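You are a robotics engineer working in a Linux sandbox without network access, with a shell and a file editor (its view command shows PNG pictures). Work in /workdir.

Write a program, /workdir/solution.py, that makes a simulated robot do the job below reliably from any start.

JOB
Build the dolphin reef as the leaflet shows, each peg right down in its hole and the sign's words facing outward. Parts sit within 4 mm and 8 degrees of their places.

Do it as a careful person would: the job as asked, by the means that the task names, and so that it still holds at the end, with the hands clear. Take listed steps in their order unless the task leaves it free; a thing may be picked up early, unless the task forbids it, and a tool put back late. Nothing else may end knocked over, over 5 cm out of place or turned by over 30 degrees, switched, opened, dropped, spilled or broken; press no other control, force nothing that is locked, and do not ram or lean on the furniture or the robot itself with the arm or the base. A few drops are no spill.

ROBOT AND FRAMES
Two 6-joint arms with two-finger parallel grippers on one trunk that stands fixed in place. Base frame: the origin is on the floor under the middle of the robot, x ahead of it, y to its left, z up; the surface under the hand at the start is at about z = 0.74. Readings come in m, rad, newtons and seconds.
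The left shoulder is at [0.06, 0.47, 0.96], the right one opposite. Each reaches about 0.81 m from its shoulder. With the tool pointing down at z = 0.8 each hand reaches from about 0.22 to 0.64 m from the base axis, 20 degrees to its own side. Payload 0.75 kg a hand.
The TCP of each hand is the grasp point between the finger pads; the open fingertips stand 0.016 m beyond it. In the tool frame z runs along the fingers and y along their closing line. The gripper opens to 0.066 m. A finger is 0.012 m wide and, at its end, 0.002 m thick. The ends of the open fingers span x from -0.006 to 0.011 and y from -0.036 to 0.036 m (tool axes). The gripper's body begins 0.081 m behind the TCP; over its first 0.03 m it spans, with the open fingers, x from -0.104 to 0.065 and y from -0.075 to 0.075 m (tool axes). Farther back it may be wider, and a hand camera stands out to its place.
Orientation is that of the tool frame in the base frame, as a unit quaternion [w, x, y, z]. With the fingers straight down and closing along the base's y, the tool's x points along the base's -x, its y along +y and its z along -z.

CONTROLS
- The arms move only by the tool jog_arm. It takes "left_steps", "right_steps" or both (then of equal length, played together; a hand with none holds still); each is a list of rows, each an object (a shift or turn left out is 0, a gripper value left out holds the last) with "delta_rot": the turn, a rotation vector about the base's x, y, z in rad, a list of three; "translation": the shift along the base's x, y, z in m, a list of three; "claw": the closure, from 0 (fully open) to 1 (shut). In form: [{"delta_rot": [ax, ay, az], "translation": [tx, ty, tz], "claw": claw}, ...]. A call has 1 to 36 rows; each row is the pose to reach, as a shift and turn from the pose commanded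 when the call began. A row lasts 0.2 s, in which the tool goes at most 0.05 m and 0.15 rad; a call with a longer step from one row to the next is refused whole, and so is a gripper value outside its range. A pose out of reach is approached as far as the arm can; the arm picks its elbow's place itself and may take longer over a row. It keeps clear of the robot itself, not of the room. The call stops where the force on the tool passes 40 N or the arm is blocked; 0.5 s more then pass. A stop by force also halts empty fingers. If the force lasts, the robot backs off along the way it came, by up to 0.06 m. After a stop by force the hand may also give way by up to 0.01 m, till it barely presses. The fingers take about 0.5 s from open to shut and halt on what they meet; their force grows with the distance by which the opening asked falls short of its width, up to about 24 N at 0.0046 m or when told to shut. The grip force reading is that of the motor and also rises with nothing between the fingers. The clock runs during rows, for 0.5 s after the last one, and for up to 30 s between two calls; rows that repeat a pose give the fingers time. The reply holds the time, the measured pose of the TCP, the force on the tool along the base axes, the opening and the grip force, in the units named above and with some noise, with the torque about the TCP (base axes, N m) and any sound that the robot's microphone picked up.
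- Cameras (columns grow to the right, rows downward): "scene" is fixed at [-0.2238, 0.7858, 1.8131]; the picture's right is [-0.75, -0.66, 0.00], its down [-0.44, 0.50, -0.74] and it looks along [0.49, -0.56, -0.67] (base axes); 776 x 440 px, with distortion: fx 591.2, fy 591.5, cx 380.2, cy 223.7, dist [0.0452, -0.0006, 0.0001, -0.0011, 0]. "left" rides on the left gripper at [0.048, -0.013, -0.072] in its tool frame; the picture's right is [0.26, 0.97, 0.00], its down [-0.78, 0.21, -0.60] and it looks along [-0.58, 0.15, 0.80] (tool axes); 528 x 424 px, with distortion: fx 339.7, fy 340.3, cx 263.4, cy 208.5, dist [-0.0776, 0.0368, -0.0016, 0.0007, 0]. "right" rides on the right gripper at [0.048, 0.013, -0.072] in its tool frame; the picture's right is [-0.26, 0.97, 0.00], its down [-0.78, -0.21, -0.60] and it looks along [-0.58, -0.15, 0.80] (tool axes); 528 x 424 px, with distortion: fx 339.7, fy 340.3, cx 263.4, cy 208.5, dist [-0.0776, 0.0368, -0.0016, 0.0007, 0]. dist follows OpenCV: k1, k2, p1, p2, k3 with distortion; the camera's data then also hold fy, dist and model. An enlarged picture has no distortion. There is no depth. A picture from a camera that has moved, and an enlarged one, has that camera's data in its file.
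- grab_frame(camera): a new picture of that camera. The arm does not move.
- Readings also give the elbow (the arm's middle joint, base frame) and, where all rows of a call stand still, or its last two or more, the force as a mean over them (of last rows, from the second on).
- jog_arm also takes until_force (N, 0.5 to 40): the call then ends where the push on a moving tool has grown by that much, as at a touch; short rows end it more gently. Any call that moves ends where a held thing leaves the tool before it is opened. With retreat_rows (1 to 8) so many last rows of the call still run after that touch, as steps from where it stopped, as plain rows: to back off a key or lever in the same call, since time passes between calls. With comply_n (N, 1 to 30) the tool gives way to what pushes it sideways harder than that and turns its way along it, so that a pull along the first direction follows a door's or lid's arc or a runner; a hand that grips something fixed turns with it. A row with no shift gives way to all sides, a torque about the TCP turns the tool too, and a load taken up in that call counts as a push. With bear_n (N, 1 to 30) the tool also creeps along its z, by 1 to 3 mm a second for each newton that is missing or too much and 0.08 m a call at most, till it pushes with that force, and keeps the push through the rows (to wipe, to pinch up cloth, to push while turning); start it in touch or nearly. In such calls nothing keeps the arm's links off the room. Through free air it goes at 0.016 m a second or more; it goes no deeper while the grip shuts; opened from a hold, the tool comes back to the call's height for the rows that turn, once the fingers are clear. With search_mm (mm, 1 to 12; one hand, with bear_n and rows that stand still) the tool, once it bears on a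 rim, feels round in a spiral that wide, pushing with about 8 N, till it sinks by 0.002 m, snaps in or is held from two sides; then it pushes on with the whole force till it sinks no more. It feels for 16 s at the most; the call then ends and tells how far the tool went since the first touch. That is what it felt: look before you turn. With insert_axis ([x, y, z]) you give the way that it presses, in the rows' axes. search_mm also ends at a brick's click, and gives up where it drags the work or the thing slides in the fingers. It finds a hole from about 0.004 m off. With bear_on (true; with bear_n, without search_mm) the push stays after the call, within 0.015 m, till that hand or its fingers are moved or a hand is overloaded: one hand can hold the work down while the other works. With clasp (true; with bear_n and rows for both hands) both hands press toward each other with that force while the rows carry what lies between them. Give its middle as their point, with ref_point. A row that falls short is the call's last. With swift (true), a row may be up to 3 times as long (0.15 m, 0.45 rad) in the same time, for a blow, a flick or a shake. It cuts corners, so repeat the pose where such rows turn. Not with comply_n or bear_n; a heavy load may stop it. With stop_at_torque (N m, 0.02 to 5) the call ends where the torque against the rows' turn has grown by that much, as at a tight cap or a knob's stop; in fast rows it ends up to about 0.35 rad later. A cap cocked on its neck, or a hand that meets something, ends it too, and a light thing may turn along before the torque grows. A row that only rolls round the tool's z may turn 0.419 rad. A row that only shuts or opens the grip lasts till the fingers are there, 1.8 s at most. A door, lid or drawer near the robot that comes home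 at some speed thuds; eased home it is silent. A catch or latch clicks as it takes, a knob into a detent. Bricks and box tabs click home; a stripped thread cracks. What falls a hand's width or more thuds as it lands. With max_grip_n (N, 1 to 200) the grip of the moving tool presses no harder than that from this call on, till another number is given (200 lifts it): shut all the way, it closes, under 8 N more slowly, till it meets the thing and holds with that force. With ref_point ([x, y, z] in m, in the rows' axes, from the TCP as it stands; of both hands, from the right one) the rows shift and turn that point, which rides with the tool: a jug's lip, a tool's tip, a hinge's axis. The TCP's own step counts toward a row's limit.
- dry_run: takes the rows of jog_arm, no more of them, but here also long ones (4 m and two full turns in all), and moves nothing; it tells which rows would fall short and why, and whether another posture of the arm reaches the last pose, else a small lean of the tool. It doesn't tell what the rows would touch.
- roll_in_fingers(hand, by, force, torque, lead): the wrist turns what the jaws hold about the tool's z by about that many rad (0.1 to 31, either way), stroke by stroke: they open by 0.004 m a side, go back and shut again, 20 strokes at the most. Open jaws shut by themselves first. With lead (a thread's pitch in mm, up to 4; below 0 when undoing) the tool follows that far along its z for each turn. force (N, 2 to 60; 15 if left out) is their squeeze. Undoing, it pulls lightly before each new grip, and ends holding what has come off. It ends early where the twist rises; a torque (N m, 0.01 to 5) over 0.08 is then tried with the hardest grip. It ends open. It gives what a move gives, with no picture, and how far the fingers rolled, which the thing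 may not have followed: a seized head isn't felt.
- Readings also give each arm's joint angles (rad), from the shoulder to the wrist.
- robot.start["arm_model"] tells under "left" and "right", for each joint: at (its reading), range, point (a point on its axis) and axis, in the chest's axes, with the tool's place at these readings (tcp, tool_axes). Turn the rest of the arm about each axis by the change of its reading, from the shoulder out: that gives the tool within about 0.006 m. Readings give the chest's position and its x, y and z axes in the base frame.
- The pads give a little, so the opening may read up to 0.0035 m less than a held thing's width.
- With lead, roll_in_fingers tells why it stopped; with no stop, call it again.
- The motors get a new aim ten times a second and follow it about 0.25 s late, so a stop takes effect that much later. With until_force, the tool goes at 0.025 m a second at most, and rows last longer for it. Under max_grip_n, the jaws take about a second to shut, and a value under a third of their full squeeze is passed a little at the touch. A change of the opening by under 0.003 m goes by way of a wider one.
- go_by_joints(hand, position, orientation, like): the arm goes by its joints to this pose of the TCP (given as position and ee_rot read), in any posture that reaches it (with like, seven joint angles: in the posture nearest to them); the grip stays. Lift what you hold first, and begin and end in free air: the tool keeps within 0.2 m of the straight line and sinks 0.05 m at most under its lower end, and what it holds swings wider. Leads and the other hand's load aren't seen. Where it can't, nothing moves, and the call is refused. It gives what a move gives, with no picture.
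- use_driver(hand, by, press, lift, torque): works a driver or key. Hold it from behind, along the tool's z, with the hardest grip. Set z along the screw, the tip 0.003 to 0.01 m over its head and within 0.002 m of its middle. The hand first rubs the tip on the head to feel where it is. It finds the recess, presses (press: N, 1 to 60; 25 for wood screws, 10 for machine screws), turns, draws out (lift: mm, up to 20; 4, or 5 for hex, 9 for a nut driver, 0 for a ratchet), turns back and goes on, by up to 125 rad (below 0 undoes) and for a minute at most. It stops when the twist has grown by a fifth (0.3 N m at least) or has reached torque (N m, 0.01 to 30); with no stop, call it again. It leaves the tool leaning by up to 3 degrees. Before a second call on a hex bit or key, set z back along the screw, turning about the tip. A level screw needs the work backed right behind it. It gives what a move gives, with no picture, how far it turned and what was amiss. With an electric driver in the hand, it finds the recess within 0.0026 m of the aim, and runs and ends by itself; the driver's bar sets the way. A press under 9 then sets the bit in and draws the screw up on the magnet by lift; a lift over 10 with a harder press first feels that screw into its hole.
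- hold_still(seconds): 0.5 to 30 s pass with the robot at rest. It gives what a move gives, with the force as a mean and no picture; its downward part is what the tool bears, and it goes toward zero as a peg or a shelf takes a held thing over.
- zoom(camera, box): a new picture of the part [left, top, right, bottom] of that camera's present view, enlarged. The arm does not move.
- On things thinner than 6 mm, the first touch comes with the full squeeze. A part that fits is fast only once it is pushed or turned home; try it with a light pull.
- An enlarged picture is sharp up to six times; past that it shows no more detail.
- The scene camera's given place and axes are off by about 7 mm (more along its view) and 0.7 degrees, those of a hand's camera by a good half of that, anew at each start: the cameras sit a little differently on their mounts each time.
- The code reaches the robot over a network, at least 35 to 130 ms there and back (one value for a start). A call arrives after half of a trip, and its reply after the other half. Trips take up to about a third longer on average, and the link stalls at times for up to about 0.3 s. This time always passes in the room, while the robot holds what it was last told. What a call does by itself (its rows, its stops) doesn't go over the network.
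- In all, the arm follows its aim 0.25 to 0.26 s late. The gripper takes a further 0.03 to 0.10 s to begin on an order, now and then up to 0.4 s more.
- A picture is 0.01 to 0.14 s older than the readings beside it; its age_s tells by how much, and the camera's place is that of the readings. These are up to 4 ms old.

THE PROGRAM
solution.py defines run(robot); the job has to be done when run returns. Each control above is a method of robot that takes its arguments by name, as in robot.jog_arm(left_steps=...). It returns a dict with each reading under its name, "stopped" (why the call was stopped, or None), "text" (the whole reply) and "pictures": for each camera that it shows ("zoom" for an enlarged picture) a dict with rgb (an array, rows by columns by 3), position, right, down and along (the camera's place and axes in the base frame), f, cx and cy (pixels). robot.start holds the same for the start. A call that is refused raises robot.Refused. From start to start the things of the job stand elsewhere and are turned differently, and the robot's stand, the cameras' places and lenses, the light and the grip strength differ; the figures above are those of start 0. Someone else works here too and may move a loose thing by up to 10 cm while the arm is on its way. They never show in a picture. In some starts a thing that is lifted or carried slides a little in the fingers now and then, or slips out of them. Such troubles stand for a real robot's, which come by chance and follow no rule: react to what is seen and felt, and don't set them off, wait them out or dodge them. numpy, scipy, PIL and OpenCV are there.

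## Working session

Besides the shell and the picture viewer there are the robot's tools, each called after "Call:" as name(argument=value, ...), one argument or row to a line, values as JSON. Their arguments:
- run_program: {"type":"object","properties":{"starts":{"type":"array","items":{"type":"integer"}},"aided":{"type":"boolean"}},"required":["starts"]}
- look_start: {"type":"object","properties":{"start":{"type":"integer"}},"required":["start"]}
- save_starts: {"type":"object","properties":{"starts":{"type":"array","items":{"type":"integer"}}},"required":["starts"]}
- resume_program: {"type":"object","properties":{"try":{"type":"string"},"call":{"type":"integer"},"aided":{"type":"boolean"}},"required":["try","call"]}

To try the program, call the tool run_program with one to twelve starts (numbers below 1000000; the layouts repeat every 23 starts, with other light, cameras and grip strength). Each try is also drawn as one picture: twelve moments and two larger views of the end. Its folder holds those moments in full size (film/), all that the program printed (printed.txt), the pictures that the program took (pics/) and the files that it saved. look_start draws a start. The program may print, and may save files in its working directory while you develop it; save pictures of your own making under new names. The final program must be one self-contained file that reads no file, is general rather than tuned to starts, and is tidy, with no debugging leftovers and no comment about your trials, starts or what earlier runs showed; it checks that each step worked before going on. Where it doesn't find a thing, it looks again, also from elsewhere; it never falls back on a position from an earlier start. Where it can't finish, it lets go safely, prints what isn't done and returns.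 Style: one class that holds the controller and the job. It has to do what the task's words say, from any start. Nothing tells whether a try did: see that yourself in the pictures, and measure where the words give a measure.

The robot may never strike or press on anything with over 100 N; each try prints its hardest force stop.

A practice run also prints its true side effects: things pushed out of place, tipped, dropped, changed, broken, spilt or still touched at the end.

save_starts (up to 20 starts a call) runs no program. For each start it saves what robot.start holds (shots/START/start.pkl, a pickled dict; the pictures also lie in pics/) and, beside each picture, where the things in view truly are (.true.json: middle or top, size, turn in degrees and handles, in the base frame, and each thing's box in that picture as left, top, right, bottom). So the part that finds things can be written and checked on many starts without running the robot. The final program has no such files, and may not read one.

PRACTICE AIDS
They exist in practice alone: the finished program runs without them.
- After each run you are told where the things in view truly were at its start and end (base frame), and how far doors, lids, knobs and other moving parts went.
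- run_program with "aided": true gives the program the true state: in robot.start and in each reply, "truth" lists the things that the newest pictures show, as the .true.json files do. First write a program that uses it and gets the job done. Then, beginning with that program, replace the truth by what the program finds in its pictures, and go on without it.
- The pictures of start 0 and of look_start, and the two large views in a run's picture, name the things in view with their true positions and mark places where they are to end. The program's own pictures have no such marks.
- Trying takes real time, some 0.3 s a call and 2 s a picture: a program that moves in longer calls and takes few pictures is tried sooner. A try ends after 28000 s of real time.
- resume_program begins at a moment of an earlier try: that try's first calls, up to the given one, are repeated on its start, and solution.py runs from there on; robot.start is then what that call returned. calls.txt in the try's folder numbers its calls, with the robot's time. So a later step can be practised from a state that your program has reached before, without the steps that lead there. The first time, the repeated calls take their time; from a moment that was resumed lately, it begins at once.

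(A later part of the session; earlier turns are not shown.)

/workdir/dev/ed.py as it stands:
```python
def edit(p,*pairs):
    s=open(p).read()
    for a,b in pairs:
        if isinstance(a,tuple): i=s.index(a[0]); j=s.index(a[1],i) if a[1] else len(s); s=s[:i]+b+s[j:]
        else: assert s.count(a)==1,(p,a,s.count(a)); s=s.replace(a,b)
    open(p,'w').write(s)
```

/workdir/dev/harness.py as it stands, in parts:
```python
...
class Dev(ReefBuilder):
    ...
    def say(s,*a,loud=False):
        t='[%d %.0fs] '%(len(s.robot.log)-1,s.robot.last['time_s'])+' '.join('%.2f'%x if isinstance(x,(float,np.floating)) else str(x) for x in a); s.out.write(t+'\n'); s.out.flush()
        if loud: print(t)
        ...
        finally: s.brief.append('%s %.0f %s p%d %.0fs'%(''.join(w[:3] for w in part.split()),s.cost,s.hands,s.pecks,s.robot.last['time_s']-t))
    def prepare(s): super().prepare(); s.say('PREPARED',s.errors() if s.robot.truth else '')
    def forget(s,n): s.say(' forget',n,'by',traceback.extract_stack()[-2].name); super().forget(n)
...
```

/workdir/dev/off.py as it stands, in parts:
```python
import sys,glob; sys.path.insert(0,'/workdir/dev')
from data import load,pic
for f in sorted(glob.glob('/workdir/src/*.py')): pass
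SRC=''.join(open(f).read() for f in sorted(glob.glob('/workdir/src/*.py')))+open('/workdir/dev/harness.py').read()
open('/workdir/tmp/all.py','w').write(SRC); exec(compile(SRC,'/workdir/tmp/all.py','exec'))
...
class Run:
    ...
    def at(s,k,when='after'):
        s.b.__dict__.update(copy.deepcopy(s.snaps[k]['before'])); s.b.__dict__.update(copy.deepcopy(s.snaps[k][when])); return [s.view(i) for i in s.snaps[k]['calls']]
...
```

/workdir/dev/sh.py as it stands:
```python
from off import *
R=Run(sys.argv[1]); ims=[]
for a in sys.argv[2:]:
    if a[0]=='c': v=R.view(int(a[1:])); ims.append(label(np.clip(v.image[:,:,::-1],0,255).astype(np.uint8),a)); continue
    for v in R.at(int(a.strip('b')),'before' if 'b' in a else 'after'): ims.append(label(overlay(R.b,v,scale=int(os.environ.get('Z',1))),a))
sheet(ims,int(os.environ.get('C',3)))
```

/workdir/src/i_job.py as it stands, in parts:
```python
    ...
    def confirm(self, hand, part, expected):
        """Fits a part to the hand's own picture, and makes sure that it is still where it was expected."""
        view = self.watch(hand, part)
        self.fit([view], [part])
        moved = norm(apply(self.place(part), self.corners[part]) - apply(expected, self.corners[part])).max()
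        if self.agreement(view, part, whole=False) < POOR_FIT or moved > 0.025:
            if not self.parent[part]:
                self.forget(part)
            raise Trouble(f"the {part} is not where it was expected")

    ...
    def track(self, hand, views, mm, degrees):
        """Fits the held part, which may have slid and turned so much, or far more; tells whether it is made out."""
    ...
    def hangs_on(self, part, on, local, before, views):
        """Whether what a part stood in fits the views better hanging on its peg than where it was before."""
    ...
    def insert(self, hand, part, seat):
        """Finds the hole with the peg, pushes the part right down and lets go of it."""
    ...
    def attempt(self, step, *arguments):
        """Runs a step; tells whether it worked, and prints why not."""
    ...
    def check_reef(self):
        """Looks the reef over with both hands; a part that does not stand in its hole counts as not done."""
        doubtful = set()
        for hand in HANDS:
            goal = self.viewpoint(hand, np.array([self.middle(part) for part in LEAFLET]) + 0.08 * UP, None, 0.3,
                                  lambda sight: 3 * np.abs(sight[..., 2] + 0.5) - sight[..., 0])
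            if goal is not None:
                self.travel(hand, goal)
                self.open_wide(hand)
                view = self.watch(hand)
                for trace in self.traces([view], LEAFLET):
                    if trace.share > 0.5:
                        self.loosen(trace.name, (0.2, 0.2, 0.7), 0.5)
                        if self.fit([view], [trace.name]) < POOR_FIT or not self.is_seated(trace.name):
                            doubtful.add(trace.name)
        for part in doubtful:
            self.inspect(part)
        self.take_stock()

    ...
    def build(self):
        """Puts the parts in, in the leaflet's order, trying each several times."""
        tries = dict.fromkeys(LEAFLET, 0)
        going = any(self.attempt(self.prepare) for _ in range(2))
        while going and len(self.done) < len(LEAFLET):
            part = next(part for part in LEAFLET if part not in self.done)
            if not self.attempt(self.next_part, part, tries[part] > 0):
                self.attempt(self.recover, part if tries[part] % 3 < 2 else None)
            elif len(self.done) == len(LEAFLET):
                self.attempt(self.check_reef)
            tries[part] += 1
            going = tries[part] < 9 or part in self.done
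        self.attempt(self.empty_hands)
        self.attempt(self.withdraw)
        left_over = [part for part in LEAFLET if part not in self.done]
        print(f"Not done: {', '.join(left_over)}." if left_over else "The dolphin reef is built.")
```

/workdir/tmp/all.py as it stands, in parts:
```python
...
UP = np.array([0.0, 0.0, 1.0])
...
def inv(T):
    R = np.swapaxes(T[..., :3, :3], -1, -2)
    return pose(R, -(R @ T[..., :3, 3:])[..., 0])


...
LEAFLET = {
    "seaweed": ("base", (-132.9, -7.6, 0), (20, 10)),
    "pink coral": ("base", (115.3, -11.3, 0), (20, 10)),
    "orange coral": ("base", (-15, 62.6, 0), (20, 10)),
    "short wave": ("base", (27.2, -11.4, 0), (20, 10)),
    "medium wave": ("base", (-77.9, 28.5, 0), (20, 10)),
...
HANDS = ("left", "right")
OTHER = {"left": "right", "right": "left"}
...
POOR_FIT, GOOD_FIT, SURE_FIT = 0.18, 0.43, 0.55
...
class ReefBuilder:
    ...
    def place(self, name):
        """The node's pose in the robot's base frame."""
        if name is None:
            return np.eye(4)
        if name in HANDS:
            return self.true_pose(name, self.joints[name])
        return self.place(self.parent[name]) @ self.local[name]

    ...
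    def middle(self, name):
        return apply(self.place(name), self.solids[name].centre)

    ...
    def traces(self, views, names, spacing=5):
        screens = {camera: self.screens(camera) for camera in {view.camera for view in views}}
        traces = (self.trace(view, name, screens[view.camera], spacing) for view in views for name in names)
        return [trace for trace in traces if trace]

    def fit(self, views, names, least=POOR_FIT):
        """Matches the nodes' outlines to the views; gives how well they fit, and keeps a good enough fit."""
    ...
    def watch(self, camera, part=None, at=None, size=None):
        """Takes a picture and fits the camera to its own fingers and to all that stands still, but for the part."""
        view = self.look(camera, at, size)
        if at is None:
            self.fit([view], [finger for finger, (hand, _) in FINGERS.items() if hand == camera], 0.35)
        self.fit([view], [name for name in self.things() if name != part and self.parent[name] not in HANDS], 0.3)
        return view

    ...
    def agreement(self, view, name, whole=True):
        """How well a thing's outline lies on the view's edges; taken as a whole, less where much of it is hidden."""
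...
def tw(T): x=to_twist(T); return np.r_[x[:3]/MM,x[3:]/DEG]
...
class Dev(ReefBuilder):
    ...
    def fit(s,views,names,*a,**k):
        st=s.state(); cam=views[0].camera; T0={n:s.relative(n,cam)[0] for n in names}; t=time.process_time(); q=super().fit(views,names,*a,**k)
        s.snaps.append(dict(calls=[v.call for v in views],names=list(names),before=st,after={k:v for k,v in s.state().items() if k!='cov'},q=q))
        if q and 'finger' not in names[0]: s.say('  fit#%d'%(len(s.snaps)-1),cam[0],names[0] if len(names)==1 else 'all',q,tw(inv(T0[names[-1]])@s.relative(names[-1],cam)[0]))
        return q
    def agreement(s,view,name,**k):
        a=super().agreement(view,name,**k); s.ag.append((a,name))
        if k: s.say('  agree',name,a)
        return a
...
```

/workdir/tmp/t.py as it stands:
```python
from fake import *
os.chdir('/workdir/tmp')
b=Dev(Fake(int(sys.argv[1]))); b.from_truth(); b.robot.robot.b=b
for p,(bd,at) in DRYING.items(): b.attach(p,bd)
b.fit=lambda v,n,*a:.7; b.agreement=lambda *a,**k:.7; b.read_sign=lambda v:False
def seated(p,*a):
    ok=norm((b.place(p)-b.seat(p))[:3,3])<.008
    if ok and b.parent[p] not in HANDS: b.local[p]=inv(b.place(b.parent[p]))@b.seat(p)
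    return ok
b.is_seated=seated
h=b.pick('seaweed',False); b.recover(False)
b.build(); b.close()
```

```bash
cd /workdir && awk -F'[][ ]' '$2>=238 && $2<=312' runs/022_start141/dev.txt | cut -c1-170
```

```text
[241 436s]   fit#203 r all 0.70 [ 0.1  0.1  0.1  0.  -0.   0. ]
[242 436s]   fit#205 l all 0.55 [-0.2 -0.3  0.2 -0.1 -0.  -0. ]
[242 436s]   fit#206 r medium wave 0.67 [-0.2 -0.5 -0.1  0.2  0.1 -0.7]
[242 436s]  SEATED [ -0.4   0.8 -12.6   0.2   0.   -0.3]
[242 436s] INSTALL tall wave
[242 436s]  inspect tall wave
[243 442s]   travel left [-0.  3. 17.  0.  8. -4.] gap 30 0.0s
[245 443s]   fit#208 l all 0.77 [ 0.3 -0.5  1.   0.  -0.1 -0. ]
[246 443s]   fit#209 l tall wave 0.83 [ 0.8 -0.2 -0.  -0.2 -0.2 -0.3]
[246 443s]   agree tall wave 0.84
[246 443s]  plan_pick 9.42 left 5.3s
[246 443s]  grasp left tall wave at [-1.  0. 13.] z [ 0.9  0.  -0.3] y [ 0. -1.  0.] open 38.00
[248 454s]   travel left [ -0.   9.   8.   2.  15. -16.] gap 30 0.0s
[249 454s]   fit#211 l all 0.66 [-0.2  0.3 -0.3  0.2 -0.  -0. ]
[249 454s]   fit#212 l tall wave 0.85 [ 0.8 -0.5 -0.9 -0.5 -0.  -1.2]
[249 454s]   agree tall wave 0.84
[254 461s]   fit#214 l all 0.73 [ 0.3  0.3  0.9 -0.  -0.   0. ]
[254 461s]   fit#215 l tall wave 0.65 [ 0.6 -0.5 -1.5  0.   0.4 -0.7]
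[254 461s]   agree tall wave 0.77
[256 464s]   closed 16.90 of 18.00 [-0.6 -0.   0.3  0.  -0.1  0. ]
[258 467s]   fit#217 l all 0.63 [-0.3  0.1 -1.2  0.   0.1  0. ]
[258 467s]   fit#218 l tall wave 0.52 [-1.8  0.1  0.7  1.8  4.8 -0.2]
[258 467s]   fit#219 l tall wave 0.53 [-1.9  0.2  1.   1.8  4.9 -0.3]
[259 475s]   travel right [ 2. -3. 17.  0. 15.  0.] gap 30 0.1s
[262 487s]   travel left [ 7.  6. 16. 13. 13. 19.] gap 30 0.2s
[263 487s]   fit#222 l tall wave 0.44 [-0.4  0.2 -0.1  2.4  1.3 -0.8]
[263 487s]   fit#223 l tall wave 0.45 [-0.7  0.2  0.   2.6  2.  -0.8]
[263 487s]   hold [-0.8 -0.3  1.4  0.1  6.  -2.5] 16.90
[263 487s]  grasp right tall wave at [-2.5  0.  62. ] z [ 0.   0.8 -0.6] y [-1. -0. -0.] open 45.00
[265 493s]   travel right [10.  4. 14. -0. 12. 15.] gap 30 0.0s
[266 493s]   fit#225 r all 0.60 [-0.6  0.4 -0.5  0.   0.1  0. ]
[266 493s]   fit#226 r tall wave 0.18 [0. 0. 0. 0. 0. 0.]
[266 493s]   agree tall wave 0.13
[266 493s]   closed 45.00 of 25.00 
[266 493s] FAILED next_part Trouble('the tall wave is not where it was expected') ['f', 'next_part', 'install', 'install', 'hand_over', 'g', 'grasp', 'grasp', 'confirm']
[266 493s] RECOVER tall wave
[270 497s]   fit#229 l tall wave 0.50 [-0.3  0.2 -0.   2.6  0.7 -0.8]
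[270 497s]   fit#230 l tall wave 0.49 [-0.3  0.2  0.   2.6  0.7 -0.8]
[270 497s]   hold [-0.8 -0.3  1.5 -0.   6.7 -2.7] 16.90
[270 497s] INSTALL tall wave
[271 503s]   travel right [ 2. -3. 17.  0. 15.  0.] gap 30 0.0s
[275 518s]   travel left [ 13.   4.  16.  -5.   8. -14.] gap 30 0.3s
[276 518s]   fit#232 l all 0.50 [ 0.3 -0.6  0.6 -0.  -0.1 -0.1]
[276 518s]   fit#233 l tall wave 0.55 [ 0.1  0.3 -0.1  2.6 -0.1 -0.8]
[276 518s]   fit#234 l tall wave 0.56 [ 1.1  0.1 -1.6  2.5 -0.4 -0.1]
[276 518s]   hold [-0.8 -0.2  1.4  0.   6.6 -2.7] 16.90
[276 518s]  grasp right tall wave at [-2.5  0.  62. ] z [ 0.   0.8 -0.6] y [-1. -0. -0.] open 45.00
[278 524s]   travel right [ 7.  5. 13.  9. 14. -5.] gap 30 0.0s
[279 524s]   fit#236 r all 0.72 [ 0.4 -0.3  0.2 -0.1 -0.1  0. ]
[279 524s]   fit#237 r tall wave 0.18 [-3.9 -0.2 -0.5  0.   0.  -0.2]
[279 524s]   agree tall wave 0.18
[282 528s]   fit#240 r tall wave 0.13 [0. 0. 0. 0. 0. 0.]
[282 528s]   agree tall wave 0.18
[282 528s]   closed 45.00 of 25.00 
[282 528s] FAILED next_part Trouble('the tall wave is not where it was expected') ['f', 'next_part', 'install', 'install', 'hand_over', 'g', 'grasp', 'grasp', 'confirm']
[282 528s] RECOVER tall wave
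[288 536s]   fit#242 l all 0.47 [-0.   0.   0.3  0.  -0.  -0. ]
[288 536s]   fit#243 l tall wave 0.55 [ 0.5  0.3 -0.6  2.5 -0.2 -0.7]
[288 536s]   fit#244 l tall wave 0.58 [ 1.2  0.1 -1.6  2.4 -0.5 -0.2]
[288 536s]   hold [-0.5 -0.3  1.  -0.   6.4 -2.6] 16.90
[288 536s] INSTALL tall wave
[289 541s]   travel right [ 2. -3. 17.  0. 15.  0.] gap 30 0.0s
[290 544s]   travel left [ 11.   5.  14.   1.  12. -22.] gap 30 0.1s
[291 544s]   fit#247 l tall wave 0.54 [ 0.   0.2 -0.1  2.5  0.  -0.7]
[291 544s]   fit#248 l tall wave 0.56 [ 0.4  0.2 -0.7  2.4 -0.1 -0.4]
[291 544s]   hold [-0.4 -0.3  1.  -0.   6.4 -2.6] 16.90
[291 544s]  grasp right tall wave at [-2.5  0.  62. ] z [ 0.   0.8 -0.6] y [-1. -0. -0.] open 45.00
[293 550s]   travel right [ 5.  7. 15. 13. 15. -6.] gap 30 0.0s
[294 550s]   fit#250 r all 0.64 [-0.7  0.1 -0.5 -0.   0.1  0. ]
[294 550s]   fit#251 r tall wave 0.18 [-3.5  0.2  0.6  0.2  0.3 -0.4]
[294 550s]   agree tall wave 0.18
[294 550s]   closed 45.00 of 25.00 
[294 550s] FAILED next_part Trouble('the tall wave is not where it was expected') ['f', 'next_part', 'install', 'install', 'hand_over', 'g', 'grasp', 'grasp', 'confirm']
[294 550s] RECOVER None
[298 555s]   fit#254 l tall wave 0.55 [ 0.5  0.2 -0.6  2.4 -0.1 -0.5]
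[298 555s]   fit#255 l tall wave 0.57 [ 0.8  0.2 -1.1  2.4 -0.2 -0.3]
[298 555s]   hold [-0.2 -0.3  0.8 -0.2  6.3 -2.5] 16.90
[298 555s]  LAY left
[299 561s]   travel right [ 2. -3. 17.  0. 15.  0.] gap 30 0.0s
[302 572s]   travel left [ 9.  6. 15. -1. 10. 18.] gap 30 0.1s
[305 578s] INSTALL tall wave
[305 578s]  inspect tall wave
[307 584s]   travel left [11.  1. 20. -3.  8.  4.] gap 30 0.0s
[309 585s]   fit#257 l all 0.56 [-0.1 -0.6 -0.3  0.   0.  -0.1]
[310 585s]   fit#258 l tall wave 0.83 [ 1.2  0.3 -3.  -1.7 -0.1 -0.1]
[310 585s]   agree tall wave 0.83
[310 585s]  plan_pick 8.53 left 6.1s
[310 585s]  grasp left tall wave at [-1.  0. 13.] z [ 0.9  0.  -0.3] y [0. 1. 0.] open 38.00
```

```bash
cd /workdir && Z=1 C=3 ./py dev/sh.py 022_start141 215 219 223 226 237 240 251 255 258
```

```text
(no output)
```

View /workdir/tmp/m.png

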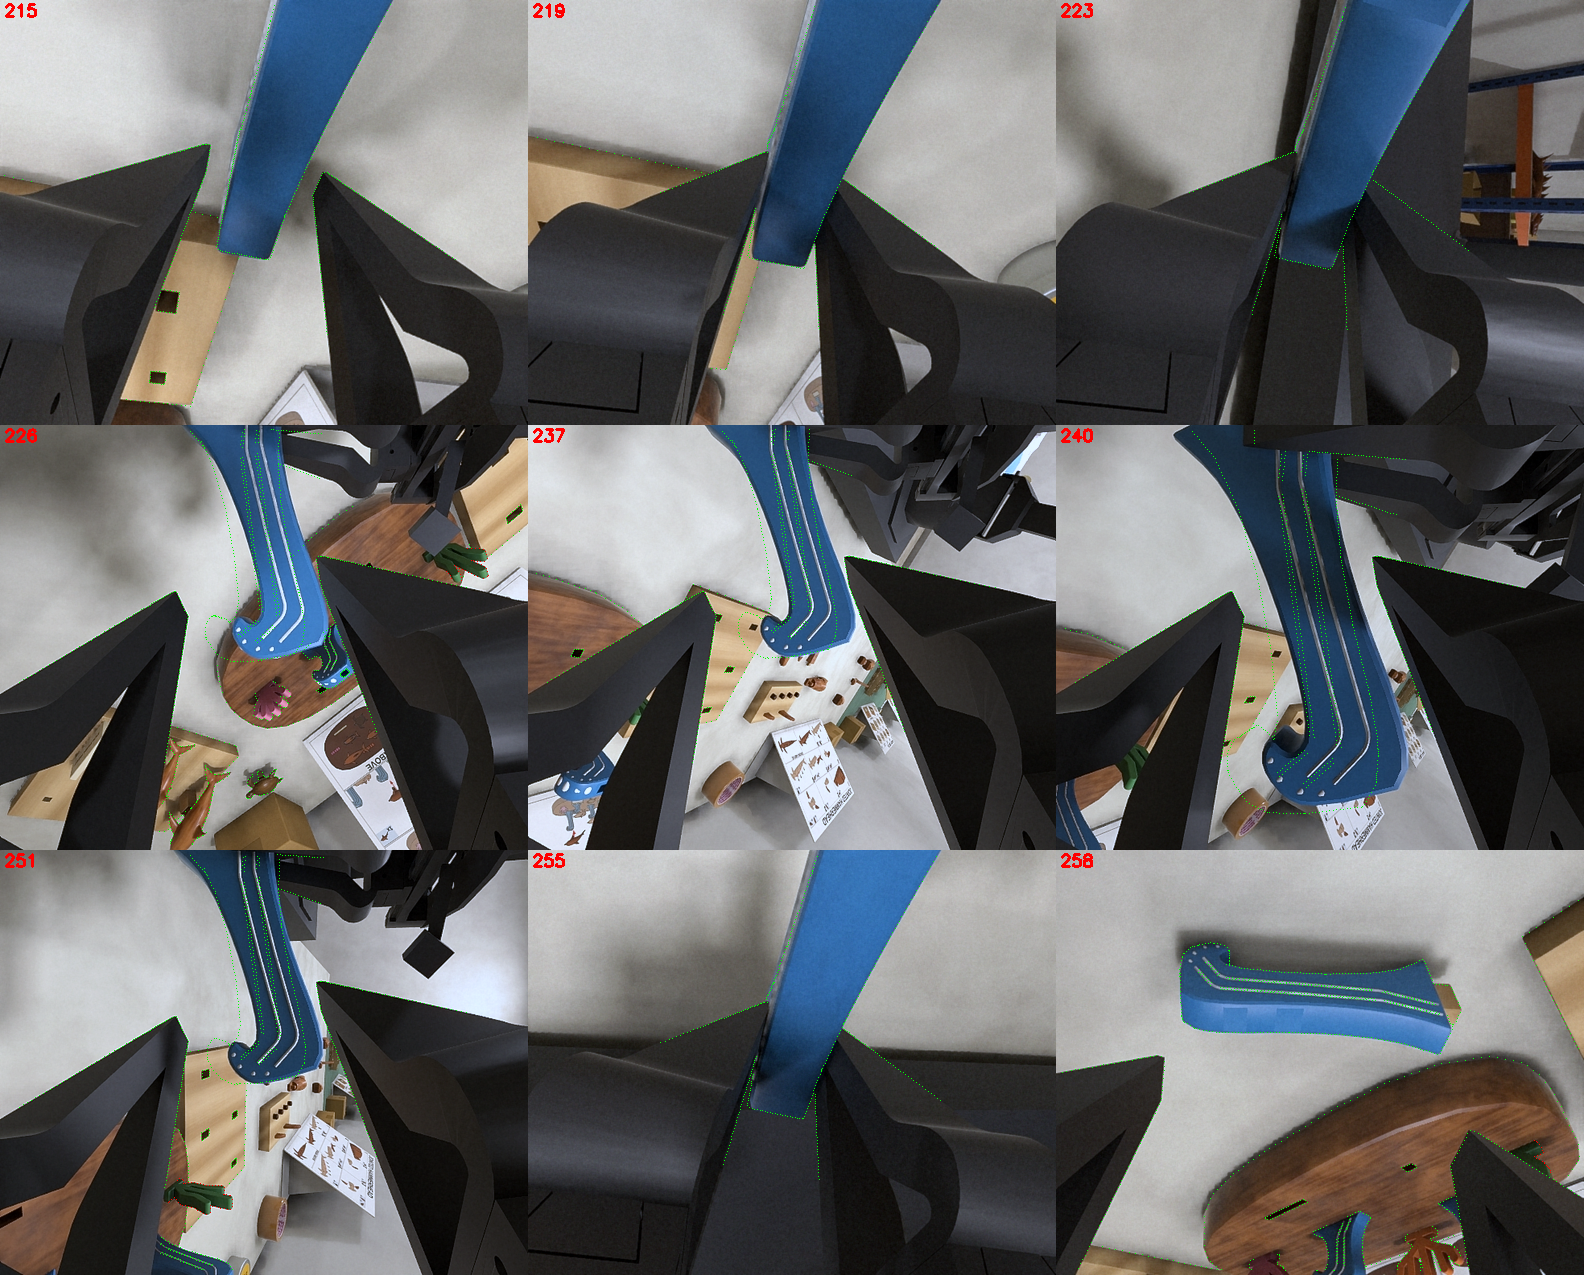

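```bash
cd /workdir && cat > tmp/e.py <<'E'
import sys; sys.path.insert(0,'/workdir/dev')
from ed import edit
edit('/workdir/src/i_job.py',
('''        view = self.watch(hand, part)
        self.fit([view], [part])
        moved''','''        view = self.watch(hand, part)
        if self.fit([view], [part]) < GOOD_FIT and self.parent[part] in HANDS:
            self.track(self.parent[part], [view], 2, 6)
        moved'''),
('''np.array([self.middle(part) for part in LEAFLET]) + 0.08 * UP''','''np.array([self.middle(part) for part in self.done]) + 0.08 * UP'''),
('''self.traces([view], LEAFLET)''','''self.traces([view], self.done)'''),
('''        self.attempt(self.empty_hands)
        self.attempt(self.withdraw)''','''        self.attempt(self.empty_hands)
        if self.done and not going:
            self.attempt(self.check_reef)
        self.attempt(self.withdraw)'''))
E
./py tmp/e.py; awk 'length>120' src/*.py
cat > tmp/q.py <<'E'
import sys; sys.path.insert(0,'/workdir/dev')
from off import *
for d in sorted(sum((glob.glob('/workdir/runs/'+a) for a in sys.argv[1:]),[])):
    R=Run(os.path.basename(d)); b=R.b; S=R.snaps
    for k,s in enumerate(S):
        if len(s['names'])==1 and len(s['calls'])==1 and 'spot' not in s and s['names'][0] in LEAFLET:
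            p=s['names'][0]; h=s['before']['parent'].get(p)
            if h in HANDS and R.L[s['calls'][0]][1]['camera']==OTHER[h] and s['q']<0.5:
                v=R.at(k); T=b.place(p); b.track(h,v,2,6)
                print(os.path.basename(d),k,p,'%.2f -> %.2f'%(s['q'],b.agreement(v[0],p,False)),tw(inv(T)@b.place(p)),flush=True)
E
./py tmp/q.py '022*' '021*' '018*'
```

```text
018_start142 167 short wave 0.42 -> 0.52 [ 3.2 -0.6 -2.8  0.1 -3.8 -1.2]
018_start156 142 orange coral 0.49 -> 0.48 [-0.   0.1  0.1 -0.1 -0.  -0.3]
018_start157 177 medium wave 0.37 -> 0.48 [-0.  -0.1 -1.5  1.  -0.7  0.8]
018_start159 134 orange coral 0.47 -> 0.48 [-0.3  0.1 -0.   0.3  0.3  0.2]
021_start161 73 pink coral 0.41 -> 0.49 [ 1.7 -0.  -0.2  0.2 -2.2  0.5]
021_start164 250 tall wave 0.48 -> 0.77 [-0.2  0.5 -0.1  0.1  0.   1.9]
021_start166 178 short wave 0.49 -> 0.59 [-0.   0.  -0.1 -0.1 -0.  -0.2]
021_start172 189 short wave 0.47 -> 0.60 [-1.2  0.1 -0.3  0.1  0.5 -0.1]
021_start179 199 short wave 0.47 -> 0.57 [-0.8 -0.7 -0.2 -0.5  0.7 -0.4]
021_start180 170 medium wave 0.30 -> 0.53 [ 0.3 -0.7  0.5  0.5 -0.  -3.9]
021_start180 230 tall wave 0.48 -> 0.62 [-5.4  0.6  1.4  0.3  2.6 -0.5]
021_start182 95 pink coral 0.49 -> 0.49 [-1.1  0.1 -0.   0.   1.1  0.4]
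022_start141 226 tall wave 0.18 -> 0.82 [ 0.9 -0.1  0.  -2.5 -6.3  1.7]
022_start141 237 tall wave 0.18 -> 0.84 [ 4.  -0.1  0.5 -2.9 -6.7  1.1]
022_start141 240 tall wave 0.13 -> 0.81 [ 4.2 -0.1  0.7 -2.7 -6.8  1.8]
022_start141 251 tall wave 0.18 -> 0.79 [ 4.2 -0.7  0.4 -2.9 -6.6  1.4]
```

```bash
cd /workdir && sed -i 's/if self.fit(\[view\], \[part\]) < GOOD_FIT and self.parent\[part\] in HANDS:/if self.fit([view], [part]) < SURE_FIT and self.parent[part] in HANDS:/' src/i_job.py && cat > tmp/e.py <<'E'
import sys; sys.path.insert(0,'/workdir/dev')
from ed import edit
edit('/workdir/dev/harness.py',('''    def prepare(s):''','''    def hangs_on(s,*a):
        k=len(s.snaps); r=super().hangs_on(*a); s.say('HANG',a[0],r,*[x['q'] for x in s.snaps[k:]]); return r
    def prepare(s):'''))
E
./py tmp/e.py; ./mk go && ./py tmp/t.py 4 2>&1 | tail -3
```

```text
2161 solution.py
The dolphin reef is built.
sea 3 l p1 52s | pincor 8 lr p1 71s | oracor 10 lr p1 82s | showav 10 lr p1 66s | medwav 5 r p1 55s | talwav 2 r p1 53s | sig 0 r p1 49s | tur 1 r p1 55s | smadol 1 r p1 45s | meddol 1 r p1 48s | lardol 4 r p1 38s
real 50 s, cpu 50 s
```

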